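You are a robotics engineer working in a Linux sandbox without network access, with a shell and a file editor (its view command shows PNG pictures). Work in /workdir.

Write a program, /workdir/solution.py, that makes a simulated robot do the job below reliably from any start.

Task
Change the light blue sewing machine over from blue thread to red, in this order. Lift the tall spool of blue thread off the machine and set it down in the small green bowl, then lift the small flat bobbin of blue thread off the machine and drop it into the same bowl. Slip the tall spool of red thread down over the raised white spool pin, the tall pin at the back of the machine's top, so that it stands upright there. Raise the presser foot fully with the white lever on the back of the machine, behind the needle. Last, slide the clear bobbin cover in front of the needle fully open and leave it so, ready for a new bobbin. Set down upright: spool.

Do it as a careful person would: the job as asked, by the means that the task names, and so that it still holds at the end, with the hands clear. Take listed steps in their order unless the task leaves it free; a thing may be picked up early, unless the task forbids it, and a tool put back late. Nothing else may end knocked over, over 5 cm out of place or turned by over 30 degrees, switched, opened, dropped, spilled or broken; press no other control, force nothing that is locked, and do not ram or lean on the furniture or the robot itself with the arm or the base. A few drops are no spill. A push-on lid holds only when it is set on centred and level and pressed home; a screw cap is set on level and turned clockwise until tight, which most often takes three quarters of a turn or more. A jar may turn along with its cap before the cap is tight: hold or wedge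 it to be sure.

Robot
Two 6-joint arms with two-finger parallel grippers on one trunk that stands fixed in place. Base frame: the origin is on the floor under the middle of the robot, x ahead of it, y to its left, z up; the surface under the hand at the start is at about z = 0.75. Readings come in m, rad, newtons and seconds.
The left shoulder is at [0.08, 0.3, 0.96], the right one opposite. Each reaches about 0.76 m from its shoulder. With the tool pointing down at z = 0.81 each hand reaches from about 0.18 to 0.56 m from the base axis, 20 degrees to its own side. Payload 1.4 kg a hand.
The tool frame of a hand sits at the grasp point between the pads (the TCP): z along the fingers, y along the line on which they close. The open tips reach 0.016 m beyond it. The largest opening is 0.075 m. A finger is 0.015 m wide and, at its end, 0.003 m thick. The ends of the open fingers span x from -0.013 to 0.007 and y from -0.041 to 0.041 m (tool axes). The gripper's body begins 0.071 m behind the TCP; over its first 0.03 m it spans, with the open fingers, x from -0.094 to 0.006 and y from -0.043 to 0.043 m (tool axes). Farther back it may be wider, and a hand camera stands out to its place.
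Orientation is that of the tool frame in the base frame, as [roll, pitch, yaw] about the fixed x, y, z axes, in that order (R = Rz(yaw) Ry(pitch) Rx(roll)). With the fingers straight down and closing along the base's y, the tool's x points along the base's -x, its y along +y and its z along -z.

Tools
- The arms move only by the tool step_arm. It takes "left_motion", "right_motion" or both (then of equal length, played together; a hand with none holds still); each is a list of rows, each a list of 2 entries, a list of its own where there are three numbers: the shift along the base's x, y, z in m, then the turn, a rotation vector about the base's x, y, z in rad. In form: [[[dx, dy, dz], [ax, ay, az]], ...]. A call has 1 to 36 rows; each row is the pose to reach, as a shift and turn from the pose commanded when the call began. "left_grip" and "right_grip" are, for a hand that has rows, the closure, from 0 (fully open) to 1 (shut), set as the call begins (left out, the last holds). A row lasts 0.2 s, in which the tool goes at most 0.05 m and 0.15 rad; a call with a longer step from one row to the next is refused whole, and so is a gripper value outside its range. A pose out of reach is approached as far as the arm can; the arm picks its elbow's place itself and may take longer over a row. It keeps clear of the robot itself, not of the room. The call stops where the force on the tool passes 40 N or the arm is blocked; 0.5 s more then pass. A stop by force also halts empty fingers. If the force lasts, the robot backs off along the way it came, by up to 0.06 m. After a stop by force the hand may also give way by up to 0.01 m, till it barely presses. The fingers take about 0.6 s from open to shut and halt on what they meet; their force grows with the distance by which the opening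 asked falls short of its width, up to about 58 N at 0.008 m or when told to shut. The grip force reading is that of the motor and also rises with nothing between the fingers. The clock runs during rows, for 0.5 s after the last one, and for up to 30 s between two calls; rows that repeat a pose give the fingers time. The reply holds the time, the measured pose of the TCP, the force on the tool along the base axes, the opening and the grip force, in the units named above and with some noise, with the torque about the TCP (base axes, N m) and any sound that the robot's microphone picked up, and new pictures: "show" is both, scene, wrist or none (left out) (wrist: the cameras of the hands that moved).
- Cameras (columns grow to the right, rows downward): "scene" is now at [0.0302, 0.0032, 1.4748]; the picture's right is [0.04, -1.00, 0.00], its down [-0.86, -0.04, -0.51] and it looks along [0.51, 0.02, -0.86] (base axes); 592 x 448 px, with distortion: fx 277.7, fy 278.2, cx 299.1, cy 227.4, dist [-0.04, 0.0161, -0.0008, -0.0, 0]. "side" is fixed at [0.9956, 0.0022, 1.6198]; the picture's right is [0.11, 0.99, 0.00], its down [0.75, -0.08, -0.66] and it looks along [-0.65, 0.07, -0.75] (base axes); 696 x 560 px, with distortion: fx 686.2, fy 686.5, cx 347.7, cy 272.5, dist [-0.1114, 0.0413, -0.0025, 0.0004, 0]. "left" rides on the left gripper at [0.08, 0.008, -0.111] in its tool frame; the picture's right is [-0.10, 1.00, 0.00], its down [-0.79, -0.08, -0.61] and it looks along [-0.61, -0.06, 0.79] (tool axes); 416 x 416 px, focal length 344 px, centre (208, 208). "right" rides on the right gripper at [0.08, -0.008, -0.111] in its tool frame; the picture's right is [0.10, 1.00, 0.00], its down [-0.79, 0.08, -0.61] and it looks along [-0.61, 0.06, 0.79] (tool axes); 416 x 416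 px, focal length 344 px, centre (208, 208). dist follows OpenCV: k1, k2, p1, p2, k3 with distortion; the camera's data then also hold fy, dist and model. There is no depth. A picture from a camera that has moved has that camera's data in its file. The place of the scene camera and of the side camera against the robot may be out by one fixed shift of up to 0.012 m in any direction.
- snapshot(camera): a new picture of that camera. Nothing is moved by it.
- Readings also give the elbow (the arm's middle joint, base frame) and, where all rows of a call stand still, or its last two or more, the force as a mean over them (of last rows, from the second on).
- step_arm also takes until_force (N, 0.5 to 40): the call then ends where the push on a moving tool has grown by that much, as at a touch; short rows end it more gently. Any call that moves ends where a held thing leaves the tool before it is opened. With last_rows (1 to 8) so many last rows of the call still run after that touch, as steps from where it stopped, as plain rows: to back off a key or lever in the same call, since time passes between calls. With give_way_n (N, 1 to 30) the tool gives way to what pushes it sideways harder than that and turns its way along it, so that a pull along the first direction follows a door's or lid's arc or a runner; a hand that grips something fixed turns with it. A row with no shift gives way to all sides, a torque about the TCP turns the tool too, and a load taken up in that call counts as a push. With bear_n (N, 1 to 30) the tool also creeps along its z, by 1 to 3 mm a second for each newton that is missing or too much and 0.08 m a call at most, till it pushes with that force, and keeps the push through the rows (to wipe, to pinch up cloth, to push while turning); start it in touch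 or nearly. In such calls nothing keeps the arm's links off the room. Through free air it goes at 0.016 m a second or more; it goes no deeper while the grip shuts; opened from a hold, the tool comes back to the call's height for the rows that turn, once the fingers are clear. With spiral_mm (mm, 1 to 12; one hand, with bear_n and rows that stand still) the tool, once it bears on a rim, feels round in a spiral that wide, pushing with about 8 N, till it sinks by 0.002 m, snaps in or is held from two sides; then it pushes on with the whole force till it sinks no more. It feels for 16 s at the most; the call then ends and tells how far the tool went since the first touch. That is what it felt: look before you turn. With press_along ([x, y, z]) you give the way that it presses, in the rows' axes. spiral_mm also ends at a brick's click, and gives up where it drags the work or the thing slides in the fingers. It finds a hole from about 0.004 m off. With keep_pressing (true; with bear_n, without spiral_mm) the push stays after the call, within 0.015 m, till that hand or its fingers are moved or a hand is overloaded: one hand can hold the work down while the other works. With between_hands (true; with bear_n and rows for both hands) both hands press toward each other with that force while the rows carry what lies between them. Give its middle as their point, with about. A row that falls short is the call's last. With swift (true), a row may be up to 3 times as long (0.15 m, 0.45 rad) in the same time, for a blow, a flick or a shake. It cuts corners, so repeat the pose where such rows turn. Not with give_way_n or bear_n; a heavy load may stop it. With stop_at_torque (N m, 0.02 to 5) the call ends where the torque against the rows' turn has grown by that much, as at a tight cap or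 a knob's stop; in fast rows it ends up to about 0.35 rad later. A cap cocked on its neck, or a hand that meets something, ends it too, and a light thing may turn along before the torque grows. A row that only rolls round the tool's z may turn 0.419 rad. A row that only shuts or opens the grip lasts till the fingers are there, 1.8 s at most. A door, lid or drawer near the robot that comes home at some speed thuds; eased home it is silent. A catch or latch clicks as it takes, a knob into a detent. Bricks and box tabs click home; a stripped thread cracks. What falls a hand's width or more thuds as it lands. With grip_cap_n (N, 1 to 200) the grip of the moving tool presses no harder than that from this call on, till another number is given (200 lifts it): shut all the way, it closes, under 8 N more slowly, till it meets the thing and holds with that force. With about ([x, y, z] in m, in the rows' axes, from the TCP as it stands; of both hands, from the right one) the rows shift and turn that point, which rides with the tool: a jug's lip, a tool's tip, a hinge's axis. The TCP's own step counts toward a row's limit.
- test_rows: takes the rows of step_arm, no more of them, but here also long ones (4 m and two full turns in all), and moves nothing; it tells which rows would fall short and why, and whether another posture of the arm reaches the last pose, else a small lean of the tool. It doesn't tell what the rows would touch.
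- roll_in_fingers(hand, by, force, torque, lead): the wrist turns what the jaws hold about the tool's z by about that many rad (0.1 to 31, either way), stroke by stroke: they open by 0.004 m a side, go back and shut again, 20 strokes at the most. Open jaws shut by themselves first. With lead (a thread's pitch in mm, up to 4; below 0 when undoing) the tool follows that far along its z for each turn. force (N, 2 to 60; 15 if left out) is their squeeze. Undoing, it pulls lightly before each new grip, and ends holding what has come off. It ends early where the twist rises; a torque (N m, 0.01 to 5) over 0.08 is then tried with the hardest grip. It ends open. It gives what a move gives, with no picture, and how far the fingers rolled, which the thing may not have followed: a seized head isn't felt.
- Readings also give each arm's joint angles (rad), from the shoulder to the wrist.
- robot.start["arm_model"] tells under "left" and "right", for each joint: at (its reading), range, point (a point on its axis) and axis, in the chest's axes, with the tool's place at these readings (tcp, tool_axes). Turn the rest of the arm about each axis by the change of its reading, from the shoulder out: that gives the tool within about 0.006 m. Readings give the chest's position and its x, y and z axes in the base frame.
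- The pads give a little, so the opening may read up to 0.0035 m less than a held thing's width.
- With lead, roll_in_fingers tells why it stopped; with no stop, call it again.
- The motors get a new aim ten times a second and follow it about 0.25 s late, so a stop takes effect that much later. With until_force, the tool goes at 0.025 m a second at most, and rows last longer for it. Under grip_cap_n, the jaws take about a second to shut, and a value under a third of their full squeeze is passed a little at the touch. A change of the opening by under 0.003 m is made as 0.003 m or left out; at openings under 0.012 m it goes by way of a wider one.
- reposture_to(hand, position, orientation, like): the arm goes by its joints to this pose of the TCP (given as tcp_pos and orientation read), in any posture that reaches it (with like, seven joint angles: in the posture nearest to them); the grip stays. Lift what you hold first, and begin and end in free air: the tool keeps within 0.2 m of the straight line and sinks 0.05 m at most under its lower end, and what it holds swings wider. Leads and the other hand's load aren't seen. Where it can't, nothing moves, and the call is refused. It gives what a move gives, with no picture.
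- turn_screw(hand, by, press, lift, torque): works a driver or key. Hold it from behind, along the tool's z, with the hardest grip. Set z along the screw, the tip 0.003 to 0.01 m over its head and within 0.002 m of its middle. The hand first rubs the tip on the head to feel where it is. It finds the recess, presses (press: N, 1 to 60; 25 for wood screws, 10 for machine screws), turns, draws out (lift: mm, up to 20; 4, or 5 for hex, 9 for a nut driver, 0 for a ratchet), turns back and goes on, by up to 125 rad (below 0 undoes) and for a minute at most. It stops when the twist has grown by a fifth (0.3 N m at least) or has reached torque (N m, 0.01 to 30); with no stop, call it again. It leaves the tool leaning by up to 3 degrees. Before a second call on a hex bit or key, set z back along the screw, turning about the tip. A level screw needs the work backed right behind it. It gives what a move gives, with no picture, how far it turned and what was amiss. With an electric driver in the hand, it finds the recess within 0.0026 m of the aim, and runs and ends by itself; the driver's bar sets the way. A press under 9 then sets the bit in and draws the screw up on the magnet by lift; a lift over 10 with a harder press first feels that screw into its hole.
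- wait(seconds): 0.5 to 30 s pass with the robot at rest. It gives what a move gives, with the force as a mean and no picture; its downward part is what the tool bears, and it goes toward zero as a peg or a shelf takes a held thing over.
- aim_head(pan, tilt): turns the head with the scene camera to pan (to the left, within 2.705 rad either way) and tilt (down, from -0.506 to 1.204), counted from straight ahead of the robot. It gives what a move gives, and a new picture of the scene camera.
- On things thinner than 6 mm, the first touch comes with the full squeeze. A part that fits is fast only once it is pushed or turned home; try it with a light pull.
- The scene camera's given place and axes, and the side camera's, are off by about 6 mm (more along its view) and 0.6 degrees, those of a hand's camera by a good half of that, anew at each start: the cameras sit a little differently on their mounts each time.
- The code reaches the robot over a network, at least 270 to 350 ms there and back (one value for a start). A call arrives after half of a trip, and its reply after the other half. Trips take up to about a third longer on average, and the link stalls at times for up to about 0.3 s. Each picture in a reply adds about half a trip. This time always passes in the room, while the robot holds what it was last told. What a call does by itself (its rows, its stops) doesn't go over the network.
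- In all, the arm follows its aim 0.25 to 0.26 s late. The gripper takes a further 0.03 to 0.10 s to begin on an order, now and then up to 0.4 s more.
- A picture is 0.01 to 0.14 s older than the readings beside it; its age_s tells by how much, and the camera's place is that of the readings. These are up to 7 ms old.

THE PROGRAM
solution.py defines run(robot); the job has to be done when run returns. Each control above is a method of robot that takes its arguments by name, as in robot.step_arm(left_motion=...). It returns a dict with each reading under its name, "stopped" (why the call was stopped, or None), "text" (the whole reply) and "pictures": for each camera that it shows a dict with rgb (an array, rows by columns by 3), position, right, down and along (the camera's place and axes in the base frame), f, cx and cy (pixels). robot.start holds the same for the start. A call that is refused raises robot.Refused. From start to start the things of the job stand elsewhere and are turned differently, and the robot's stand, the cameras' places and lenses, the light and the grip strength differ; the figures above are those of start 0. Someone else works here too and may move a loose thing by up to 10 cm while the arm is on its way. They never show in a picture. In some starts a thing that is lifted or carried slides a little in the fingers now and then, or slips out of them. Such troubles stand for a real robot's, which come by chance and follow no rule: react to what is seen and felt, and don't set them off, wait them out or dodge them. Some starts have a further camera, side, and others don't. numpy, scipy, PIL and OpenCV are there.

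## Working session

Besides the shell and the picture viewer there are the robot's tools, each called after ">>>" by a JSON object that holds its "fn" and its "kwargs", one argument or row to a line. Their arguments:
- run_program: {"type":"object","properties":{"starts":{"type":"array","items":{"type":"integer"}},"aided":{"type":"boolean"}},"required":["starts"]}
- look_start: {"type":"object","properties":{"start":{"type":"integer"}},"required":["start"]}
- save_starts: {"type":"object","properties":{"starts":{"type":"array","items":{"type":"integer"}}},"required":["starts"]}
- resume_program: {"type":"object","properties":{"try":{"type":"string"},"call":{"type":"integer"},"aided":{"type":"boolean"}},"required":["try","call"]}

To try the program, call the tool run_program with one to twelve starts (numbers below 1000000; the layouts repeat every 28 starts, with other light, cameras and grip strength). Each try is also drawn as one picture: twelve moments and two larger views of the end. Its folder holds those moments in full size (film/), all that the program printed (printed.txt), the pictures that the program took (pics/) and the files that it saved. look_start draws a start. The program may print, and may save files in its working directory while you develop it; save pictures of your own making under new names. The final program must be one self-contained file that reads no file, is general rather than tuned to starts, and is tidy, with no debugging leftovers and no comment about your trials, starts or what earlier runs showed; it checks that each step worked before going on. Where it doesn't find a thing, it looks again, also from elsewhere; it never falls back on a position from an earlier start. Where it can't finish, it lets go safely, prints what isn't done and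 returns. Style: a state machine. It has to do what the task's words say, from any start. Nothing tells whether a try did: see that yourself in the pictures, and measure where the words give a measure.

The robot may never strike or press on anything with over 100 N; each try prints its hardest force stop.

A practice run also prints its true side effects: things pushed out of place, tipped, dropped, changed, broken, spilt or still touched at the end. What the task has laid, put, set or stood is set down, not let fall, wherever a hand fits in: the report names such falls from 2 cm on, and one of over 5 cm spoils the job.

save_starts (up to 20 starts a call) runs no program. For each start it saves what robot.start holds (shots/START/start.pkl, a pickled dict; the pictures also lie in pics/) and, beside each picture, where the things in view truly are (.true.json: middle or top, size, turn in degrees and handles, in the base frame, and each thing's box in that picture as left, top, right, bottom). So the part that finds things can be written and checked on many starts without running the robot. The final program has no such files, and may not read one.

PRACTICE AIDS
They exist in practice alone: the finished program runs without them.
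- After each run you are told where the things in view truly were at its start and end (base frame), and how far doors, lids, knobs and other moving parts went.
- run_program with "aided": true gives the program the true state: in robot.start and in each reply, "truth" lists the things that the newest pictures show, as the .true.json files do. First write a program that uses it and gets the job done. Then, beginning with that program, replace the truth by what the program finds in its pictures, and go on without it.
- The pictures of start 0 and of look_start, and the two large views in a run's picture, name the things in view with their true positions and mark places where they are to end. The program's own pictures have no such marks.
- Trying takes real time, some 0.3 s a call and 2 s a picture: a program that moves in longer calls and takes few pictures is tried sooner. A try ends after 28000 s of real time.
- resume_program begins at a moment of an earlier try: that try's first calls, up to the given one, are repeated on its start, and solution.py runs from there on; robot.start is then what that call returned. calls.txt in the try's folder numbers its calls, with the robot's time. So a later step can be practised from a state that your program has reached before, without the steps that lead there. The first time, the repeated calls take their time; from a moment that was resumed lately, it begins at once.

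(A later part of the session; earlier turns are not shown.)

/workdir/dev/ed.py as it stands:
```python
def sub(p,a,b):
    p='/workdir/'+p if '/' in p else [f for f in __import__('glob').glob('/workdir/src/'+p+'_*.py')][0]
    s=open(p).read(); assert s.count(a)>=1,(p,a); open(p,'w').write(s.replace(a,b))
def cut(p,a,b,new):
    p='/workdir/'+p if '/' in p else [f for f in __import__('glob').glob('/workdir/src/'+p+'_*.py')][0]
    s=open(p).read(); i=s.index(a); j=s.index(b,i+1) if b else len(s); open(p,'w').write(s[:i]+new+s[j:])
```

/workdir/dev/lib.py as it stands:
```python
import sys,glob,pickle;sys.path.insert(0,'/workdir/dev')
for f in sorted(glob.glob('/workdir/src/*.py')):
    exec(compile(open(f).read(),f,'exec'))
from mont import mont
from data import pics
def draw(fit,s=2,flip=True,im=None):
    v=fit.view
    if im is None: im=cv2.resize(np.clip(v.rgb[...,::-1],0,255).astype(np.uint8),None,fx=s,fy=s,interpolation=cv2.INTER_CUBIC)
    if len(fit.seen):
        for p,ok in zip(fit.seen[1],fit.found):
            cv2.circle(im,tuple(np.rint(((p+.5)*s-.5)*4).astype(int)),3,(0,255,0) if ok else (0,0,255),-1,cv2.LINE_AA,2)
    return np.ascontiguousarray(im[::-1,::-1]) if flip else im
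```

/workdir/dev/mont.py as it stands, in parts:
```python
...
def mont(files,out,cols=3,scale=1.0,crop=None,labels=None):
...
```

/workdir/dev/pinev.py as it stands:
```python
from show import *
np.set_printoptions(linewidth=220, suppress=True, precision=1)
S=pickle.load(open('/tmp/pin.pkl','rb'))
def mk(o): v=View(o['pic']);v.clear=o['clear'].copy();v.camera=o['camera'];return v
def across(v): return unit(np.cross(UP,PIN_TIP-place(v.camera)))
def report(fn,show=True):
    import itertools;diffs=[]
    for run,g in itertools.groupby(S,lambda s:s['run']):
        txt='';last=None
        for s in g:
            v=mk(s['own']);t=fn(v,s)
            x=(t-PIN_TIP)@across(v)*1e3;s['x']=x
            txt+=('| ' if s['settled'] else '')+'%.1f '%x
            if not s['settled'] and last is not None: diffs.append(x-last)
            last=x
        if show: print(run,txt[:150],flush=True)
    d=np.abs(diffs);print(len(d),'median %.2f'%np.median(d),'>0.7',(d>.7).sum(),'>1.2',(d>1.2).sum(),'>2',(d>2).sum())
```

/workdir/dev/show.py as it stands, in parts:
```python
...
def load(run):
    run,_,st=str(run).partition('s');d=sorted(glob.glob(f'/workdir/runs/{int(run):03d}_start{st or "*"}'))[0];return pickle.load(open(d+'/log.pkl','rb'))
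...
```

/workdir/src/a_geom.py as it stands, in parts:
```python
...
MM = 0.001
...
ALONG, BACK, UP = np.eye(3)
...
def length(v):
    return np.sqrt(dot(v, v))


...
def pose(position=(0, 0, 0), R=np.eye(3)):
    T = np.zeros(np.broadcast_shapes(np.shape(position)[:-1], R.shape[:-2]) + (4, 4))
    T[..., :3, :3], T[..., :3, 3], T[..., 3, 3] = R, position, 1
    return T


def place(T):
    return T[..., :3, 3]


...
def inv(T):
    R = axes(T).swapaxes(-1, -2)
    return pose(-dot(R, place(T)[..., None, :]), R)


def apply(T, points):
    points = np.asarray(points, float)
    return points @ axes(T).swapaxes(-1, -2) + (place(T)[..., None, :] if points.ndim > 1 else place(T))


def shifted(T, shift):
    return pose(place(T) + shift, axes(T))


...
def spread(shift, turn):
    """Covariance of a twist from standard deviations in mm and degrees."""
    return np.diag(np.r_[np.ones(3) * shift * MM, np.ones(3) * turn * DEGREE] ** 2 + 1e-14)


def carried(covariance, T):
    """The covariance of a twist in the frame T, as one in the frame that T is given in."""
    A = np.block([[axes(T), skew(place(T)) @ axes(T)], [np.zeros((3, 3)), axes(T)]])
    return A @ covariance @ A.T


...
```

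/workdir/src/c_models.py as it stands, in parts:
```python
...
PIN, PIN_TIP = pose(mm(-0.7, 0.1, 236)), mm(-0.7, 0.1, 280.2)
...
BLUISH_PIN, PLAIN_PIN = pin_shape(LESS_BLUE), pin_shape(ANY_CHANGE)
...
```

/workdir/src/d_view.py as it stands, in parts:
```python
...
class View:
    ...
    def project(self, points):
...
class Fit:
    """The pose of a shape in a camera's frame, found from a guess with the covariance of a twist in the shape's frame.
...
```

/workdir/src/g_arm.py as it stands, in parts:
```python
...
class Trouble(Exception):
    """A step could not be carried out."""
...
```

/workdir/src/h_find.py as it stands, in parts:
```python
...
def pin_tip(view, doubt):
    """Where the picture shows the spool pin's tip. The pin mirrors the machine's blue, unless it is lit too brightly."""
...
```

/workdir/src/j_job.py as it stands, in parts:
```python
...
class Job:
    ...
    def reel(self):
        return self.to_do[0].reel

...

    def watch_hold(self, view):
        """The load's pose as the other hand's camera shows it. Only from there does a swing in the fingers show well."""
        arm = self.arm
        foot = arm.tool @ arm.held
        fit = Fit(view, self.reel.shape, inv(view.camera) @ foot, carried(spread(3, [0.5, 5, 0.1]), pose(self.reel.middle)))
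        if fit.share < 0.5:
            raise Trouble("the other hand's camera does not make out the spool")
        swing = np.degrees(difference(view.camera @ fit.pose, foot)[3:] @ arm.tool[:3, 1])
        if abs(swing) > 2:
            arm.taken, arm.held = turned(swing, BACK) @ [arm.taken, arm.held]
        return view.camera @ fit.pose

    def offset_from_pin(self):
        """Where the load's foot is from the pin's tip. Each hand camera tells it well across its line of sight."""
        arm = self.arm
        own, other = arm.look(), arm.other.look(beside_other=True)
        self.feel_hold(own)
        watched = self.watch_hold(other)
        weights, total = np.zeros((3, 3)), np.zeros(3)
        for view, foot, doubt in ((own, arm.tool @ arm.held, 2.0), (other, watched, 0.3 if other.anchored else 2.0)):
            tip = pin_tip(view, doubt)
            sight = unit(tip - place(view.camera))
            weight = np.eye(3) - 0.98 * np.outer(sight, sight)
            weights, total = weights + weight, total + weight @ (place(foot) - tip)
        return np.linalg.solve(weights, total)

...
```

```bash
cd /workdir && cat src/d_view.py src/c_models.py && cat dev/show.py dev/lay.py
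```

```text
# ---------------------------------------------------------------- pictures and edge fitting

class View:
    """A picture with its lens. `camera` is its pose as the robot reports it."""

    def __init__(self, picture):
        self.rgb = np.asarray(picture['rgb'], np.float32)
        self.height, self.width = self.rgb.shape[:2]
        self.focal = np.array([picture['f'], picture.get('fy', picture['f'])])
        self.centre = np.array([picture['cx'], picture['cy']]) - 0.5
        self.dist = np.array(picture.get('dist', np.zeros(5)), float)
        self.camera = pose(picture['position'], nearest_rotation(np.c_[picture['right'], picture['down'], picture['along']]))
        self.clear = np.zeros((self.height, self.width), np.uint8)
        self.clear[3:-3, 3:-3] = 1
        self.anchored = False                        # whether the machine in it has confirmed the camera's pose
        self._slopes = {}

    def project(self, points):
        xy = points[..., :2] / np.maximum(points[..., 2:], 0.005)
        if self.dist.any():
            k1, k2, p1, p2, k3 = self.dist
            x, y = xy[..., :1], xy[..., 1:]
            r2 = np.minimum(x * x + y * y, 4.0)
            xy = xy * (1 + r2 * (k1 + r2 * (k2 + r2 * k3))) + np.concatenate(
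                [2 * p1 * x * y + p2 * (r2 + 2 * x * x), p1 * (r2 + 2 * y * y) + 2 * p2 * x * y], -1)
        return xy * self.focal + self.centre

    def rays(self, pixels):
        xy = (np.asarray(pixels, float).reshape(-1, 1, 2) - self.centre) / self.focal
        xy = cv2.undistortPoints(xy, np.eye(3), self.dist)[:, 0]
        return np.c_[xy, np.ones(len(xy))]

    def hide(self, points, margin):
        """Leave the convex hull of these points out of all fits."""
        points = apply(inv(self.camera), points)
        if points[:, 2].max() < 0.02:
            return
        hull = cv2.convexHull(np.clip(np.rint(self.project(points)), -5000, 5000).astype(np.int32))
        cv2.fillConvexPoly(self.clear, hull, 0)
        cv2.polylines(self.clear, [hull], True, 0, 2 * margin + 1)

    def is_clear(self, pixels):
        return self.at(self.clear, pixels) > 0

    def shows(self, point):
        """Whether a point lies in the clear part of the picture, with the machine not in front of it."""
        return self.is_clear(self.project(apply(inv(self.camera), point))) and not MACHINE.hides(point[None], place(self.camera))[0]

    def colours(self, pixels):
        spots = np.asarray(pixels, np.float32).reshape(len(pixels), -1, 2)
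        found = cv2.remap(self.rgb, spots, None, cv2.INTER_LINEAR, borderMode=cv2.BORDER_REPLICATE)
        return found.reshape(np.shape(pixels)[:-1] + (3,))

    def tint(self, name):
        """How well each pixel has this colour, from 0 to 1."""
        smooth = cv2.GaussianBlur(self.rgb, (0, 0), 0.7)
        logs = np.log(smooth + 10)
        greys = logs[np.ptp(logs, axis=2) < 0.2]
        r, g, b = np.moveaxis(logs - np.median(greys - greys.mean(1, keepdims=True), 0), 2, 0)
        ramp = lambda value, start, end: np.clip((value - start) / (end - start), 0, 1)
        return {'light blue': ramp(b - r, .1, .5) * ramp(b - r, .8, .6) * ramp(smooth[..., 2], 70, 100),
                'green': ramp(g - (r + b) / 2, .04, .08) * ramp(b - r, -.25, -.12) * ramp(g - b, -.04, .02),
                'red': ramp(r - g, .35, .6) * ramp(g - b, .28, .16),
                'blue': ramp(b - r, .3, .5) * ramp(b - g, .18, .3)}[name]

    def at(self, image, pixels):
        u = np.clip(np.rint(pixels[..., 0]).astype(int), 0, self.width - 1)
        v = np.clip(np.rint(pixels[..., 1]).astype(int), 0, self.height - 1)
        return image[v, u]

    def slopes(self, blur):
        """Per colour mix and pixel the direction of the edge there, of length 0 (none) to 1 (strong)."""
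        if blur not in self._slopes:
            smooth = cv2.GaussianBlur(self.rgb, (0, 0), blur)
            brightness = smooth.max(2)[None, :, :, None] + 60
            slope = np.stack([np.moveaxis(np.gradient(smooth, axis=a) @ COLOUR_MIX.T, 2, 0) for a in (1, 0)], -1)
            slope *= 2.5 * blur / brightness
            self._slopes[blur] = slope / (np.linalg.norm(slope, axis=-1, keepdims=True) + 0.09)
        return self._slopes[blur]


class Fit:
    """The pose of a shape in a camera's frame, found from a guess with the covariance of a twist in the shape's frame.

    `hidden` tells for points in the camera's frame whether something covers them.
    """

    def __init__(self, view, shape, guess, covariance, hidden=None):
        self.view, self.shape, self.guess, self.pose = view, shape, guess, guess
        self.covariance, self.hidden = covariance, hidden
        self.information = np.zeros((6, 6))
        self.found = ()
        self._search()
        for reach in (4.0, 3.0, 2.0, 2.0):
            self._refine(reach)

    @property
    def count(self):
        return int(np.sum(self.found))

    @property
    def share(self):
        return self.count / max(len(self.found), 1)

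    @property
    def merit(self):
        return self.count * self.share

    def _samples(self, spacing):
        """The edge samples that show, about `spacing` pixels apart: pixels, normals and how they follow a twist."""
        index, points, out, mix = self.shape.edges(place(inv(self.pose)))
        at = lambda p: self.view.project(apply(self.pose, p))
        pixels = at(points)
        cell = np.c_[np.floor(pixels / spacing), mix]
        keep = np.unique(cell, axis=0, return_index=True)[1]
        keep = keep[apply(self.pose, points[keep])[:, 2] > 0.02]
        keep = keep[~self.hidden(apply(self.pose, points[keep]))] if self.hidden else keep
        index, points, out, mix, pixels = index[keep], points[keep], out[keep], mix[keep], pixels[keep]
        by_shift = np.stack([(at(points + 1e-5 * e) - pixels) / 1e-5 for e in np.eye(3)], -1)
        normals = unit(np.einsum('nij,nj->ni', by_shift, self.shape.tangent[index])[:, ::-1] * [1, -1])
        normals *= np.sign(np.einsum('ni,nij,nj->n', normals, by_shift, out))[:, None]
        by_twist = np.concatenate([by_shift, np.cross(points[:, None], by_shift)], -1)
        return index, points, pixels, normals, mix, by_twist

    def _search(self):
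        """Annealed random search for the pose whose edges agree best with the picture."""
        _, points, pixels, normals, mix, by_twist = self._samples(5.0)
        near = np.all((pixels > -60) & (pixels < [self.view.width + 60, self.view.height + 60]), 1)
        if near.sum() < 8:
            return
        random = np.random.default_rng(0)
        pick = random.permutation(np.flatnonzero(near))[:260]
        points, normals, mix, by_twist = points[pick], normals[pick], mix[pick], by_twist[pick]
        root = np.linalg.cholesky(self.covariance)
        motion = np.einsum('ni,nij->nj', normals, by_twist) @ root
        squares, modes = np.linalg.eigh(motion.T @ motion / len(pick))
        sway = np.sqrt(np.maximum(squares, 1e-9))
        blurs = [b for b in (6.0, 3.0) if b < sway.max() / 1.5] + [1.5, 1.5]
        trials = random.normal(size=(int(np.clip(np.prod(1 + 2.5 * sway / blurs[0]) * 12, 500, 12000)), 6)) * 1.3
        trials[0] = 0
        for blur in blurs[:1] + blurs:
            at = self.view.project(apply(self.guess @ twist_pose(trials @ (root @ modes).T), points))
            u = np.clip(np.rint(at[..., 0]).astype(int), 0, self.view.width - 1)
            v = np.clip(np.rint(at[..., 1]).astype(int), 0, self.view.height - 1)
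            slope = self.view.slopes(blur)[mix, v, u]
            rise, aslant = dot(slope, normals), dot(slope, normals[:, ::-1] * [1, -1])
            agree = np.where(mix == ANY_CHANGE, np.abs(rise), rise) - 0.7 * np.abs(aslant)
            score = np.where(self.view.clear[v, u], np.maximum(agree, 0), 0.15).sum(1) - 0.4 * dot(trials, trials)
            best = trials[np.argsort(-score)[:16]]
            jitter = np.minimum(0.5 * blur / sway, 0.7) * random.normal(size=(50, 16, 6)) * random.random((50, 16, 1))
            trials = np.r_[best, (best + jitter).reshape(-1, 6)]
        self.pose = self.guess @ twist_pose(root @ modes @ best[0])

    def _refine(self, reach):
        """Measure each edge across its line, within `reach` pixels, and fit the pose to the measurements."""
        index, _, pixels, normals, mix, by_twist = self._samples(3.0)
        keep = self.view.is_clear(pixels + 2 * normals) & self.view.is_clear(pixels - 2 * normals)
        index, pixels, normals, mix, by_twist = index[keep], pixels[keep], normals[keep], mix[keep], by_twist[keep]
        self.found = np.zeros(len(index), bool)
        if len(index) < 6:
            return
        across = np.arange(-reach - 2.5, reach + 2.51, 0.5)
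        spots = (pixels[:, None, None] + across[None, :, None, None] * normals[:, None, None]
                + np.array([-1.0, 0, 1])[None, None, :, None] * (normals[:, ::-1] * [1, -1])[:, None, None])
        colours = self.view.colours(spots).mean(2)
        kernel = np.array([-.15, -.3, -.35, -.2, 0, .2, .35, .3, .15])
        change = np.lib.stride_tricks.sliding_window_view(colours / (colours.max((1, 2), keepdims=True) + 60), 9, 1) @ kernel
        rise = np.where((mix == ANY_CHANGE)[:, None], 0.7 * length(change), dot(change, COLOUR_MIX[mix][:, None]))
        left, middle, right = rise[:, :-2], rise[:, 1:-1], rise[:, 2:]
        places = across[5:-5]
        peaks = np.where((middle >= left) & (middle > right), middle, 0)
        k = (peaks * np.exp(-0.5 * (places / reach) ** 2)).argmax(1)
        n = np.arange(len(k))
        bend = np.minimum(left[n, k] - 2 * middle[n, k] + right[n, k], -1e-9)
        offset = places[k] + 0.25 * np.clip((left[n, k] - right[n, k]) / bend, -1, 1)
        strength = np.clip((peaks[n, k] - 0.025) / 0.06, 0, 1)
        J = np.einsum('ni,nij->nj', normals, by_twist)
        prior = np.linalg.inv(self.covariance)
        so_far, step = pose_twist(inv(self.guess) @ self.pose), np.zeros(6)
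        for _ in range(5):
            error = offset - J @ step
            weight = strength / (1 + (error / (0.3 * reach)) ** 2) ** 2 / 0.8 ** 2
            self.information = J.T @ (J * weight[:, None])
            step = np.linalg.solve(self.information + prior, J.T @ (weight * offset) - prior @ so_far)
        self.pose = self.pose @ twist_pose(step)
        self.found = (strength > 0.15) & (np.abs(offset - J @ step) < 1.2)


# ---------------------------------------------------------------- the things

class Machine(Shape):
    """The sewing machine's outline and markings, without the parts of it that hide one another."""

    BODY = [(56.8, 30, 3), (58.4, 235.8, 11.2), (-196.9, 235.8, 13.6), (-197.4, 150.7, 59.3), (-187.5, 125.9, 14.3),
            (-110.8, 125.9, 8.9), (-109.5, 161.8, 14.5), (-29.7, 161.8, 17.5), (-29.7, 67, 21.3), (-213.7, 67, 4),
            (-213.7, 25.2, 17.8), (-105.9, 25.2, 1), (-105.9, 30, 1)]
    BASE = [(59.6, 2.8, 2.5), (59.6, 40.4, 3), (-107.4, 40.4, 3), (-107.4, 12.7, 1), (-207.5, 12.7, 3),
            (-207.5, 2.8, 2.5)]
    SCREWS = [(-173.1, 199.5), (-63, 199.5), (36.9, 199.5), (16.4, 89.6), (-163.5, 45.4)]
    FRONT, REAR, BASE_FRONT, BASE_REAR = -78.9, 18.9, -82.4, 22.4
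    DIAL, DIAL_RADIUS = np.array([-77.2, -92.5, 197.9]), 24.8
    AIR, IN_BODY, IN_BASE, IN_DIAL = range(4)

    def __init__(self):
        super().__init__()
        self.slab('body', LESS_BLUE, self.BODY, self.front, self.REAR,
                  lambda p: np.where((p[:, 2] < 80) & (p[:, 0] < 0), 4.2, 5.5))
        self.slab('base', WARMER, self.BASE, lambda p: np.full(len(p), self.BASE_FRONT), self.BASE_REAR,
                  lambda p: np.full(len(p), 2.0))
        for y, face in ((self.FRONT, -BACK), (self.REAR, BACK)):
            self.mark('joint', LIGHTER, along((-102, y, 40.8), (50, y, 40.8), 2), UP, face)
        for x, z in self.SCREWS:
            self.disc('screw', BLUER, (x, self.REAR, z), BACK, 2.8)
        for name, mix, face, y, (x0, x1, z0, z1) in (('label', BLUER, BACK, 19.2, (-10.4, 39.6, 118.4, 140.6)),
                                                     ('slot', LIGHTER, BACK, 18.9, (-153.9, -144.3, 139.4, 161.5)),
                                                     ('plate', LIGHTER, -BACK, -79.1, (-43.2, 47.5, 186.5, 208.4))):
            self.panel(name, mix, [(x0, y, z0), (x1, y, z0), (x1, y, z1), (x0, y, z1)], face)
        self.rim('dial', BLUER, self.DIAL, -BACK, self.DIAL_RADIUS)
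        self.rim('dial', BLUER, self.DIAL + 12.6 * BACK, BACK, self.DIAL_RADIUS)
        self.disc('well', LIGHTER, (-148.3, -52, 64.2), UP, 12.3)
        self.done()
        self.section = np.zeros((320, 300), np.uint8)
        for kind, profile in ((self.IN_BODY, self.BODY), (self.IN_BASE, self.BASE)):
            cv2.fillPoly(self.section, [np.int32(np.rint(rounded_outline(profile)[0][:, [2, 0]] + [0, 230]))], kind)

    def front(self, p):
        return self.FRONT + 0.4 * np.maximum(169.2 - p[:, 2], 0) * ((p[:, 0] < -90) & (p[:, 2] > 100))

    def solid(self, points):
        """Which part of the machine each point lies in."""
        p = points.reshape(-1, 3) / MM
        x, y, z = p.T
        kind = self.section[np.clip(np.rint(x + 230).astype(int), 0, 319), np.clip(np.rint(z).astype(int), 0, 299)]
        kind = kind * np.where(kind == self.IN_BODY, (y > self.front(p)) & (y < self.REAR),
                               (y > self.BASE_FRONT) & (y < self.BASE_REAR))
        in_dial = np.hypot(x - self.DIAL[0], z - self.DIAL[2]) < self.DIAL_RADIUS - 1
        kind[in_dial & (y > self.DIAL[1] + 2) & (y < self.FRONT)] = self.IN_DIAL
        return kind.reshape(points.shape[:-1])

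    def hides(self, points, eye):
        ray = np.arange(6, 280, 6)[:, None] * MM * unit(eye - points)[:, None]
        return self.solid(points[:, None] + ray).any(1)

    def edges(self, eye):
        index, points, out, mix = super().edges(eye)
        name, painted = self.name[index], self.painted[index]
        off = np.where(painted[:, None], 4 * self.face1[index] + np.outer(name == 'joint', 2 * UP), 1.5 * out)
        start = points + off * MM
        hidden = self.hides(start, eye) | (self.solid(start) != self.AIR) & (name != 'dial') & ~painted
        behind = self.solid(start[:, None] - np.arange(6, 280, 6)[:, None] * MM * unit(eye - points)[:, None])
        behind = behind[np.arange(len(index)), (behind != self.AIR).argmax(1)] * ~painted
        mix = np.where((name == 'body') & (behind == self.IN_BASE), DARKER, mix)
        faint = np.where(name == 'body', np.isin(behind, (self.IN_BODY, self.IN_DIAL)),
                         (name == 'base') & ((behind != self.AIR) | (points[:, 2] < 5 * MM)))
        keep = ~hidden & ~faint
        return index[keep], points[keep], out[keep], mix[keep]


MACHINE = Machine()

# A finger's outline as the hand camera sees it, in the tool frame, with y counted outward from the pad.
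FINGER_OUTLINE = np.array([(-43.6, 0, -39.8), (-31, 0, -20.8), (-17.3, 0, 1), (-4.6, 0, 15.2), (6.3, 0, 15.2),
                           (6.3, 2.7, 15.2), (8.9, 5.9, -15.1), (8.9, 19.2, -46.8)])


def on_finger(points, side, gap):
    return (np.asarray(points, float) + [0, gap / MM / 2, 0]) * [1, side, 1]


def fingers_shape(gap):
    shape = Shape()
    for side in (-1, 1):
        corners = on_finger(FINGER_OUTLINE, side, gap)
        outwards = [(-1, 0, .5)] * 3 + [-side * BACK, UP, side * BACK, side * BACK]
        for a, b, outward in zip(corners, corners[1:], outwards):
            shape.line('finger', LIGHTER, a, b, outward, (.6, 0, -.8))
    return shape.done()


TOP, MIDDLE = 236 * MM, mm(-80, -30, 164)
PIN, PIN_TIP = pose(mm(-0.7, 0.1, 236)), mm(-0.7, 0.1, 280.2)
WINDER = pose(mm(19.2, -23.1, 240))
KNOB = pose(mm(41, -19.7, 236))
THREAD_GUIDE = (-150, -118), (-12, 10), (236, 252)
BOWL_FLOOR = 7 * MM
BOWL_WALL = np.array([(0, 4), (24, 4), (40, 11), (52, 26), (58, 44)], float)
BOWL_OUTSIDE = np.array([(28, 4), (40, 9), (49, 17), (55, 27), (58.5, 38), (59.3, 44.5), (58, 46), (55, 46)])


def pin_shape(mix):
    shape = Shape(grazing=0.08)
    shape.rod('shaft', mix, 4 * UP, 34 * UP, 2.2)
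    shape.rod('cap', mix, 37 * UP, 43.3 * UP, 2.7)
    shape.rim('cap', ANY_CHANGE, 44.3 * UP, UP, 2.0)
    shape.disc('seat', LIGHTER, 0.3 * UP, UP, 5.9)
    return shape.done()


def lever_shape():
    """The lever's paddle, without the end that joins the stem."""
    shape = Shape()
    shape.block('paddle', ANY_CHANGE, pose(mm(0, 32.2, -19.3)) @ turned(-37, ALONG), (8.3, 8.2, 2.6), 1.0)
    shape.parts = [part for part in shape.parts if part[0][:, 1].max() > 32 * MM]
    return shape.done()


def lip_shape():
    shape = Shape()
    shape.block('lip', ANY_CHANGE, pose(mm(0, 0, -2.4)), (20.2, 1.4, 2.35), 0.3)
    return shape.done()


# A moving part: its pose when shut, the twist that opens it, and how its surroundings may differ from it.
Part = namedtuple('Part', 'shape shut travel mixes')
LEVER = Part(lever_shape(), pose(mm(-149, 16, 150)), np.r_[0, 0, 0, 55 * DEGREE * ALONG], [BLUER])
COVER = Part(lip_shape(), pose(mm(-147.3, -80.5, 66.4)), np.r_[-34 * MM * BACK, 0, 0, 0], [LIGHTER, BLUER])
BLUISH_PIN, PLAIN_PIN = pin_shape(LESS_BLUE), pin_shape(ANY_CHANGE)
FINGERTIP = mm(6.3, 0, 15.2)


class Thing:
    """A loose, round thing. Its frame lies in the middle of its foot. `profile` outlines its coloured part in mm."""

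    def __init__(self, name, colour, shape, profile, radius, height):
        self.name, self.colour, self.shape = name, colour, shape.done()
        self.radius, self.height, self.middle = radius * MM, height * MM, height * MM / 2 * UP
        self.skin = np.concatenate([r * fan(UP, 5) + z * UP for r, z in profile]) * MM
        self.rests = [pose()]

    def patch(self, eye):
        """Points that span the coloured part as it shows from `eye`."""
        return self.skin

    def solid(self, foot):
        return post(foot, self.radius / MM, self.height / MM)


class Bowl(Thing):
    def __init__(self):
        shape = Shape()
        shape.lathe('wall', ANY_CHANGE, BOWL_OUTSIDE)
        super().__init__('bowl', 'green', shape, BOWL_OUTSIDE, 60, 46)

    def solid(self, foot):
        return dish(foot)


class Winding(Shape):
    """The outline of the thread on a reel. The flange that is nearer to the eye covers a part of it."""

    def __init__(self, mix, wound, low, high, radius, bore):
        super().__init__(grazing=0.08)
        self.ends, self.reach = mm(low, high), radius * MM
        self.rod('side', mix, (low + 0.7) * UP, (high - 0.7) * UP, wound)
        for height, outward in ((low, -UP), (high, UP)):
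            self.band('end', mix, height * UP, outward, wound)
            self.band('flange', mix, height * UP, outward, radius)
        if bore:
            self.disc('underside', LIGHTER, (0, 0, 0), -UP, bore)
            self.rim('underside', ANY_CHANGE, (0, 0, 0), -UP, radius)

    def edges(self, eye):
        index, points, out, mix = super().edges(eye)
        height = np.clip(eye[2], *self.ends)
        passing = points + (eye - points) * ((height - points[:, 2]) / (eye[2] - points[:, 2]))[:, None]
        shows = np.select([self.name[index] == 'flange', self.name[index] == 'underside'],
                          [np.isclose(points[:, 2], height), eye[2] < 0], length(passing[:, :2]) > self.reach)
        return index[shows], points[shows], out[shows], mix[shows]


class Reel(Thing):
    """Thread wound between two flanges. It stands on one of them or lies on its side.

    Each of its `holds` gives a height on its axis and how far beyond the TCP that point lies in the fingers.
    """

    def __init__(self, name, colour, wound, low, high, radius, height, bore, opening, spin, pitches, holds):
        shape = Winding({'blue': LESS_NAVY, 'red': LESS_RED}[colour], wound, low, high, radius, bore)
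        super().__init__(name, colour, shape, [(wound, low), (wound, high)], radius, height)
        self.rests += list(pose(self.radius * UP) @ turned(np.arange(0, 180, 15)) @ turned(90, BACK) @ pose(-self.middle))
        self.opening, self.spins = opening * MM, turned(np.arange(0, 360, spin))
        pitch, level_held, depth = np.array([(pitch, *hold) for pitch in pitches for hold in holds], float).T
        self.grips = hand_pose(np.outer(level_held * MM, UP), 0, pitch) @ pose(np.outer(-depth * MM, UP) - MM * ALONG)
        self.insecurity = (depth / 8) ** 2 + np.maximum(depth - 11, 0)

    def patch(self, eye):
        return self.skin[dot(unit(self.skin * [1, 1, 0]), unit(eye - self.skin)) > -0.1]


BOWL = Bowl()
BOBBIN = Reel('blue bobbin', 'blue', 8.85, 1.5, 9.9, 10, 11.5, None, 34, 5, range(0, 90, 6),
              [(7.5, 6), (10, 6), (7, 9), (9.5, 9), (8, 11)])
BLUE_SPOOL, RED_SPOOL = (Reel(f'{colour} spool', colour, 11.8, 3.1, 41.1, 13, 44, 4, 44, 10,
                              [*range(0, 24, 4), 24, 25, 26, 27, 28, 30, *range(33, 62, 4)],
                              [(22, 7), (28, 0), (34, 0), (36, 6), (39, 10), (42, 14)]) for colour in ('blue', 'red'))

from lib import *
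import os
def load(run):
    run,_,st=str(run).partition('s');d=sorted(glob.glob(f'/workdir/runs/{int(run):03d}_start{st or "*"}'))[0];return pickle.load(open(d+'/log.pkl','rb'))
def picture(D,call):
    o=D['log'][call]['o'];return list(o['pictures'].items())[0]
def overlay(D,call,s=1.5,fits=True):
    c,p=picture(D,call);im=cv2.resize(p['rgb'][...,::-1],None,fx=s,fy=s,interpolation=cv2.INTER_CUBIC)
    for f in D['fits'] if fits else ():
        if f['call']==call and f['size']==p['rgb'].shape[1]:
            for px,ok in zip(f['pixels'],f['found']): cv2.circle(im,tuple(np.rint(((px+.5)*s-.5)*4).astype(int)),3,(0,255,0) if ok else (0,0,255),-1,cv2.LINE_AA,2)
    return np.ascontiguousarray(im[::-1,::-1]) if c in('left','right') else im
if __name__=='__main__':
    D=load(sys.argv[1]);calls=[i for i,e in enumerate(D['log']) if i and e['o'].get('pictures')]
    a=sys.argv[2] if len(sys.argv)>2 else ':'
    if ':' in a:
        lo,hi=a.split(':');calls=[c for c in calls if int(lo or 0)<=c<=int(hi or 1e9)]
    else: calls=list(map(int,a.split(',')))
    s=float(sys.argv[3]) if len(sys.argv)>3 else 1
    print(calls)
    mont([overlay(D,c,s*(416/picture(D,c)[1]['rgb'].shape[1]),len(sys.argv)<5) for c in calls],'/tmp/m.png',max(1,min(len(calls),int(1700/416/s))),1,labels=calls)
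def crop(D,call,pt,half,out=400,fits=False):
    V=[v for v in D['views'] if v['call']==call][0];c,p=picture(D,call);v=View(p)
    u=v.project(apply(inv(V['camera']),pt));d=length(apply(inv(V['camera']),pt));h=half*MM/d*344
    A=np.array([[-2*h/out,0,u[0]+h],[0,-2*h/out,u[1]+h]])
    im=cv2.warpAffine(p['rgb'][...,::-1].copy(),A,(out,out),flags=cv2.INTER_CUBIC|cv2.WARP_INVERSE_MAP)
    for f in D['fits'] if fits else ():
        if f['call']==call:
            for px,ok in zip(f['pixels'],f['found']): cv2.circle(im,tuple(np.rint((u+h-px)*out/2/h*4).astype(int)),4,(0,255,0) if ok else (0,0,255),-1,cv2.LINE_AA,2)
    return im
def getview(D,call):
    V=[v for v in D['views'] if v['call']==call][0];v=View(picture(D,call)[1]);v.clear=V['clear'].copy();v.camera=V['camera'];return v
def ortho(D,call,origin,ex,ey,w,h,s=6,grid_=10):
    "picture rectified onto a plane (mm); origin is the lower left corner"
    v=getview(D,call);a,b=np.meshgrid(np.arange(w*s)/s,h-np.arange(h*s)/s)
    P=(np.array(origin)+a[...,None]*np.array(ex)+b[...,None]*np.array(ey))*MM
    u=v.project(apply(inv(v.camera),P.reshape(-1,3))).reshape(h*s,w*s,2).astype(np.float32)
    im=cv2.remap(v.rgb[...,::-1].astype(np.uint8),u,None,cv2.INTER_CUBIC)
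    for k in range(0,w,grid_):
        for l in range(0,h,grid_): cv2.circle(im,(k*s,(h-l)*s),1,(0,0,255),-1)
        cv2.putText(im,str(int(np.dot(origin,ex)+k)),(k*s,h*s-3),0,.35,(0,255,255))
    for l in range(0,h,grid_): cv2.putText(im,str(int(np.dot(origin,ey)+l)),(0,(h-l)*s),0,.35,(0,255,255))
    return im
from lib import *
import json
def layout(s):
    T={}
    for f in glob.glob(f'/workdir/shots/{s}/pics/*.true.json'):
        J=json.load(open(f))
        for t in (J if isinstance(J,list) else J['things']): T.setdefault(t['name'],[]).append(t)
    return T
def truth(s):
    T=layout(s);top=np.array(T['spool pin seat'][0]['top']) if 'spool pin seat' in T else None
    m=T['sewing machine'][0];R=turned(m['yaw'])
    if top is None: top=np.array(m['centre'])+apply(R,mm(77,30,111))
    M=pose((top[0],top[1],0.75))@R
    sp=[apply(inv(M),t['centre']) for t in T['thread spool']]
    red=[p for p in sp if p[1]>0.03 and p[2]<0.1]
    return dict(M=M,bowl=apply(inv(M),T['small bowl'][0]['centre']),red=red[0] if red else None)
def start(s): return pickle.load(open(f'/workdir/shots/{s}/start.pkl','rb'))
def chain(st,side): return Chain(st['arm_model'][side], pose(st['chest position'], np.transpose(st['chest axes'])))
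```

```bash
cd /workdir/dev && cat > /tmp/t.py <<'EOF'
from ed import *
cut('j','    def watch_hold(self, view):','    def offset_from_pin(self):','''    def watch_hold(self, view):
        """The load's pose as the other hand's camera shows it."""
        doubt = carried(spread(3, [0.5, 0.7, 0.1]), pose(self.reel.middle))
        fit = Fit(view, self.reel.shape, inv(view.camera) @ self.arm.tool @ self.arm.held, doubt)
        if fit.share < 0.5:
            raise Trouble("the other hand's camera does not make out the spool")
        return view.camera @ fit.pose

''')
EOF
python < /tmp/t.py; ls /tmp/pin.pkl; cat > /tmp/t.py <<'EOF'
from pinev import *
print(len(S), S[0].keys(), S[0]['own'].keys())
report(lambda v,s: pin_tip(v,2.0))
EOF
time python < /tmp/t.py
```

```text
/tmp/pin.pkl
349 dict_keys(['run', 'call', 'settled', 'own', 'other']) dict_keys(['pic', 'clear', 'camera', 'tool', 'held', 'good'])
028_start28 | 0.3 | 0.2 | 1.0 | -0.9 | 0.1 | -0.3 | 0.1 | 0.7 0.0 0.1 
028_start48 | -0.3 | 1.3 | -0.4 | 1.2 | 0.6 | -0.2 | 0.2 0.3 0.2 
028_start58 | -0.6 | -0.4 -0.4 | -0.3 | -0.4 | -0.8 -0.7 -0.8 
028_start62 | 1.1 | 1.3 | 0.9 0.8 0.6 
028_start67 | 0.5 | 0.7 | -0.0 | 0.3 | 0.0 | 0.1 | -0.1 0.0 | 0.0 | 0.1 | 0.2 0.4 0.2 
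028_start73 | 2.4 | 1.7 | 1.6 | 1.4 | 1.8 | 2.2 | 1.5 1.0 | 0.7 | 1.0 | 1.2 | 1.6 1.6 0.7 
028_start75 | -1.3 | -0.4 -0.7 | -0.2 | -1.1 | -0.5 | -0.8 | -0.9 | -0.6 | 0.6 | 0.0 | -0.5 | -1.0 -1.0 -0.7 
028_start79 | 0.5 | 0.4 | 0.1 | 1.1 | 1.6 | -0.7 -0.8 -0.7 
032_start55 | -0.4 | -0.4 | 0.4 | 1.3 | 0.3 | 0.4 0.3 0.3 
032_start69 | -0.7 | 1.5 | 0.1 | -0.4 | -1.5 | -0.6 | -0.9 | 1.8 | -0.3 | -0.1 -0.2 | -0.4 | 0.2 | -0.6 | 0.8 | -1.0 | 0.5 | 0.7 0.7 0.3 
032_start70 | -1.3 | -0.7 | -1.8 | -0.8 | -1.2 | -0.3 | 0.6 0.3 0.3 
032_start80 | 1.1 | 1.4 1.5 1.0 
032_start81 | 1.7 | 1.2 1.3 1.1 
032_start82 | 0.5 | 0.4 0.5 0.5 
032_start83 | 2.1 | 1.6 | 0.4 | -0.1 | 1.0 1.0 1.0 
032_start84 | 1.6 | 0.9 | -0.6 | 1.0 | -0.1 | -0.4 | 0.1 0.2 | 0.3 | 1.2 | 0.9 | 0.7 0.6 | 2.0 | 0.7 | 1.7 1.7 1.5 | 0.0 | 0.0 | 0.0 0.0 0.0 
032_start85 | -0.1 | 0.4 0.4 | -1.0 | -0.2 -0.5 -0.0 
032_start86 | -0.1 -0.1 | -0.6 -0.7 | -0.8 | -1.0 -1.1 -0.7 
032_start87 | -0.3 | 0.6 | -0.7 | 0.7 | 0.7 | 0.4 0.4 0.6 
033_start116 | 0.5 0.2 -0.2 
033_start60 | 1.6 | 1.8 | 1.0 | 0.2 | 0.5 | 0.6 | -0.1 | -0.4 | 0.3 | 1.0 | 0.2 | 3.3 | 4.5 | 0.7 | 4.5 | -0.4 | -0.3 | 3.7 | -0.0 | -0.1 | -0.0 | 0.1 4.5 | 0.8 0
033_start84 | 0.9 | 0.3 | -0.1 | 0.0 0.5 | -0.2 | 1.0 0.8 0.5 
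033_start89 | 2.4 | 1.5 | 2.5 | 2.2 | 2.9 3.0 | 2.0 2.2 2.1 
033_start90 | 0.3 0.6 0.6 
033_start91 | 2.6 | 2.9 | 2.2 | 2.0 1.7 | 2.3 | 2.5 | 1.7 | 2.4 | 2.6 | 2.0 | 2.1 2.1 2.0 
033_start92 | 0.2 | 0.6 | -0.5 | 0.4 | -0.0 | 0.5 | 0.2 | 0.5 0.2 | 0.1 | -0.1 -0.4 | -0.9 -0.8 -0.7 
033_start93 | 1.5 | 1.3 | 1.8 | 0.7 | 0.3 | 0.5 | 1.8 | 0.3 | 1.1 1.3 1.3 
033_start94 | -0.1 | 0.1 | -0.7 | 0.1 | -0.1 | 0.8 | 0.1 | 1.1 | -0.2 | 0.2 | 1.1 | -0.1 0.0 0.1 
033_start95 | 0.1 | -0.9 | -0.6 | 0.4 | -0.0 | 0.1 0.3 0.4 | 0.2 | 0.1 | 0.4 | -0.7 | -0.1 | 0.1 0.0 | -0.3 -0.6 | 0.2 0.2 | 0.5 0.2 3.1 | 0.4 0.6 3.7 | 0.0 0.1 |
033_start96 | -0.4 | -0.1 | -0.0 | -0.2 | 0.6 0.3 0.2 
033_start98 | 0.3 | 1.2 | 1.2 | 1.7 1.5 | -0.1 | 2.4 2.3 2.3 
93 median 0.13 >0.7 4 >1.2 3 >2 3
real	1m1.424s
user	0m57.423s
sys	0m4.088s
```

```bash
cd /workdir/dev && cat > /tmp/t.py <<'EOF'
from pinev import *
ims=[];labs=[]
for run in ('033_start95','033_start60'):
    g=[s for s in S if s['run']==run]
    last=None
    for s in g:
        v=mk(s['own']);t=pin_tip(v,2.0);x=(t-PIN_TIP)@across(v)*1e3
        if abs(x)>2.8:
            for ss in (last,s):
                vv=mk(ss['own'])
                b=Fit(vv, BLUISH_PIN, inv(vv.camera) @ PIN, spread([2,2,1.2],[.2,.2,.01]))
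                a=2*MM*across(vv)
                fs=[Fit(vv,PLAIN_PIN,inv(vv.camera)@shifted(PIN,k*a),spread([.3,.3,1.2],[.2,.2,.01])) for k in np.linspace(-1.3,1.3,9)]
                print(run,ss['call'],'bluish',b.count,'%.2f'%b.share,'%.1f'%((place(vv.camera@b.pose)-place(PIN))@across(vv)*1e3),' '.join('%.1f:%d/%d'%((place(vv.camera@f.pose)-place(PIN))@across(vv)*1e3,f.count,len(f.found)) for f in fs))
                pt=PIN_TIP-15*MM*UP
                u=vv.project(apply(inv(vv.camera),pt));d=length(apply(inv(vv.camera),pt));h=35*MM/d*344;out=300
                A=np.array([[-2*h/out,0,u[0]+h],[0,-2*h/out,u[1]+h]])
                im=cv2.warpAffine(ss['own']['pic']['rgb'][...,::-1].copy(),A,(out,out),flags=cv2.INTER_CUBIC|cv2.WARP_INVERSE_MAP)
                ims.append(im);labs.append(ss['call'])
        last=s
mont(ims[:15],'/tmp/m.png',5,1,labels=labs[:15])
EOF
time python < /tmp/t.py
```

```text
033_start95 204 bluish 33 0.65 0.2 -1.9:15/51 -1.4:33/52 -0.8:29/51 -0.7:28/51 0.3:38/51 0.3:38/51 0.4:38/50 1.4:11/57 3.0:29/57
033_start95 207 bluish 30 0.43 0.2 -1.5:45/69 -1.4:45/69 -1.3:46/70 -1.2:44/70 0.3:37/69 0.4:39/76 0.4:39/69 2.9:47/69 3.0:45/69
033_start95 220 bluish 33 0.63 0.6 -2.6:4/51 -1.5:22/50 -1.3:21/50 -0.6:20/51 -0.5:20/51 0.4:40/49 0.4:41/49 1.4:7/52 3.6:33/48
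033_start95 223 bluish 24 0.36 0.6 -1.8:26/69 -1.7:33/69 -1.4:35/69 -0.7:24/69 -0.6:24/69 0.3:40/68 0.4:41/68 1.9:16/63 3.6:42/70
033_start60 140 bluish 11 0.20 -1.4 -3.1:28/55 -1.6:18/57 0.0:55/56 0.1:56/56 0.2:54/56 0.3:51/55 1.3:28/56 1.4:30/56 1.5:30/54
033_start60 143 bluish 25 0.48 3.3 -1.4:53/53 -1.3:52/52 -1.3:50/51 -1.2:47/51 -1.1:45/53 -0.1:25/52 0.1:28/53 3.0:32/51 3.1:32/53
033_start60 143 bluish 25 0.48 3.3 -1.4:53/53 -1.3:52/52 -1.3:50/51 -1.2:47/51 -1.1:45/53 -0.1:25/52 0.1:28/53 3.0:32/51 3.1:32/53
033_start60 146 bluish 25 0.47 4.5 -3.3:28/57 -1.9:16/58 -0.2:52/55 -0.1:51/55 -0.1:50/55 0.0:48/55 1.0:28/56 1.1:30/58 1.4:26/55
033_start60 149 bluish 11 0.22 -0.8 -2.7:20/51 -2.6:19/49 -1.0:15/51 0.5:50/50 0.6:49/50 0.6:48/50 0.7:47/49 0.9:46/50 1.8:25/49
033_start60 152 bluish 25 0.48 4.5 -3.4:27/53 -0.3:53/54 -0.3:53/54 -0.2:51/52 -0.1:49/52 -0.0:48/53 1.0:26/52 1.1:26/52 2.1:5/52
033_start60 158 bluish 13 0.24 -1.8 -2.4:17/57 -0.5:54/54 -0.4:51/53 -0.4:50/53 -0.3:49/53 -0.2:48/55 0.8:24/53 0.9:28/55 2.6:10/54
033_start60 161 bluish 27 0.51 3.7 -1.1:56/57 -1.0:55/57 -1.0:56/58 -0.9:50/56 -0.8:49/56 0.2:26/55 0.3:29/55 1.9:15/54 3.5:31/53
033_start60 178 bluish 18 0.37 0.1 -3.2:26/51 -1.9:25/49 -0.1:50/50 -0.0:50/50 0.0:49/49 0.1:49/49 1.2:29/49 1.3:31/50 1.4:29/50
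033_start60 182 bluish 37 0.50 4.5 -3.3:39/78 -1.9:37/79 -0.2:71/78 -0.1:69/79 -0.0:66/77 0.0:66/79 1.0:39/75 1.1:39/79 1.4:38/75
real	0m20.677s
user	0m19.868s
sys	0m0.883s
```

View /tmp/m.png

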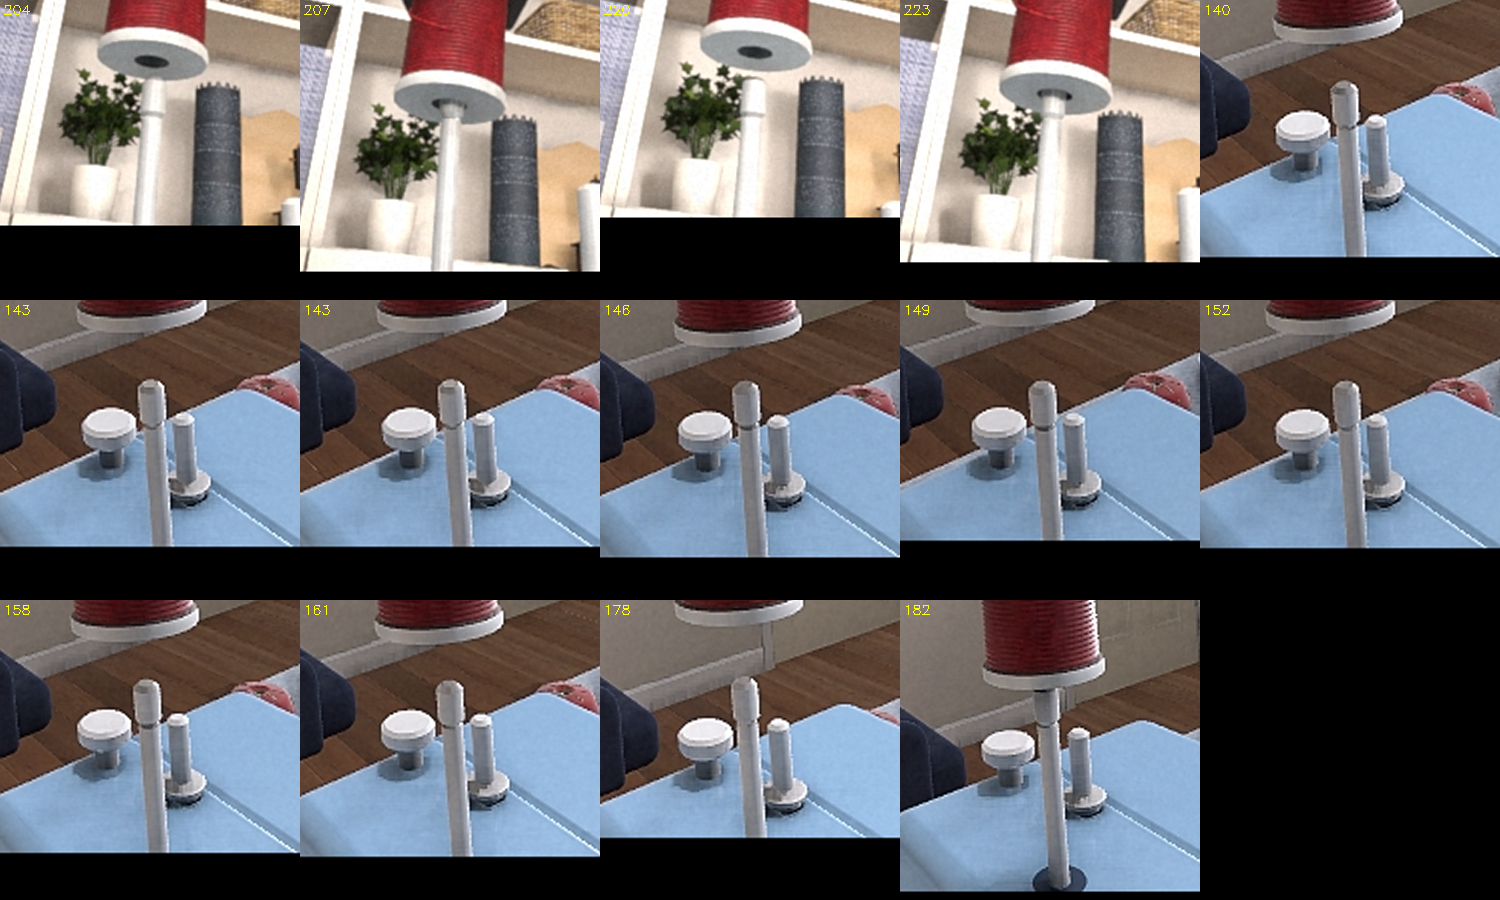

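```bash
cd /workdir/dev && cat > /tmp/t.py <<'EOF'
from pinev import *
out=[]
for s in S:
    v=mk(s['own']);a=across(v)
    X=lambda f:(apply(v.camera@f.pose,PIN_TIP-place(PIN))-PIN_TIP)@a*1e3
    b=Fit(v, BLUISH_PIN, inv(v.camera) @ PIN, spread([2,2,1.2],[.2,.2,.01]))
    fs=[Fit(v,PLAIN_PIN,inv(v.camera)@shifted(PIN,k*2*MM*a),spread([.3,.3,1.2],[.2,.2,.01])) for k in np.linspace(-1.3,1.3,9)]
    out.append(dict(run=s['run'],call=s['call'],settled=s['settled'],c=np.array([(X(f),f.count,f.share) for f in [b]+fs])))
pickle.dump(out,open('/tmp/cand.pkl','wb'))
EOF
time python < /tmp/t.py; cat > /tmp/t.py <<'EOF'
import pickle,numpy as np,itertools
C=pickle.load(open('/tmp/cand.pkl','rb'))
def ev(fn,show=False):
    dev=[];pairs=[]
    for run,g in itertools.groupby(C,lambda s:s['run']):
        g=list(g);xs=np.array([fn(s['c']) for s in g]);dev+=list(xs-np.median(xs))
        pairs+=[xs[i]-xs[i-1] for i in range(1,len(g)) if not g[i]['settled']]
        if show: print(run,' '.join('%.1f'%x for x in xs)[:200])
    d=np.abs(dev);p=np.abs(pairs);return 'rms %.2f >1.5 %d >2 %d | pairs >0.7 %d >1.2 %d'%(np.sqrt((d**2).mean()),(d>1.5).sum(),(d>2).sum(),(p>.7).sum(),(p>1.2).sum())
def old(c):
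    if c[0,2]>=.45: return c[0,0]
    i=1+(c[1:,1]*c[1:,2]).argmax();return c[i,0] if c[i,2]>.42 else 0
print('old',ev(old))
for bonus in (1.2,1.35,1.5,1.7):
  for lam in (0,0.03,0.06,0.1):
    def new(c):
        sc=c[:,2]*np.r_[bonus,np.ones(9)]-lam*(c[:,0]/2)**2
        i=sc.argmax();return c[i,0] if c[i,2]>.35 else 0
    print(bonus,lam,ev(new))
print(np.round(np.percentile([s['c'][0,2] for s in C],[1,5,10,25,50,75]),2),np.round(np.percentile([s['c'][1:,2].max() for s in C],[1,5,10,25,50,75]),2))
EOF
python < /tmp/t.py
```

```text
old rms 0.74 >1.5 10 >2 7 | pairs >0.7 4 >1.2 3
1.2 0 rms 0.63 >1.5 8 >2 4 | pairs >0.7 5 >1.2 4
1.2 0.03 rms 0.57 >1.5 5 >2 1 | pairs >0.7 3 >1.2 2
1.2 0.06 rms 0.57 >1.5 5 >2 1 | pairs >0.7 3 >1.2 2
1.2 0.1 rms 0.57 >1.5 5 >2 1 | pairs >0.7 3 >1.2 2
1.35 0 rms 0.61 >1.5 6 >2 2 | pairs >0.7 3 >1.2 2
1.35 0.03 rms 0.55 >1.5 4 >2 0 | pairs >0.7 2 >1.2 1
1.35 0.06 rms 0.57 >1.5 5 >2 1 | pairs >0.7 3 >1.2 2
1.35 0.1 rms 0.57 >1.5 5 >2 1 | pairs >0.7 3 >1.2 2
1.5 0 rms 0.56 >1.5 5 >2 1 | pairs >0.7 2 >1.2 1
1.5 0.03 rms 0.54 >1.5 4 >2 0 | pairs >0.7 1 >1.2 0
1.5 0.06 rms 0.54 >1.5 4 >2 0 | pairs >0.7 1 >1.2 0
1.5 0.1 rms 0.54 >1.5 4 >2 0 | pairs >0.7 1 >1.2 0
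1.7 0 rms 0.54 >1.5 4 >2 0 | pairs >0.7 1 >1.2 0
1.7 0.03 rms 0.54 >1.5 4 >2 0 | pairs >0.7 1 >1.2 0
1.7 0.06 rms 0.54 >1.5 4 >2 0 | pairs >0.7 1 >1.2 0
1.7 0.1 rms 0.54 >1.5 4 >2 0 | pairs >0.7 1 >1.2 0
[0.11 0.19 0.26 0.51 0.65 0.77] [0.3  0.68 0.75 0.84 0.93 0.98]
real	1m51.665s
user	1m50.389s
sys	0m1.399s
```

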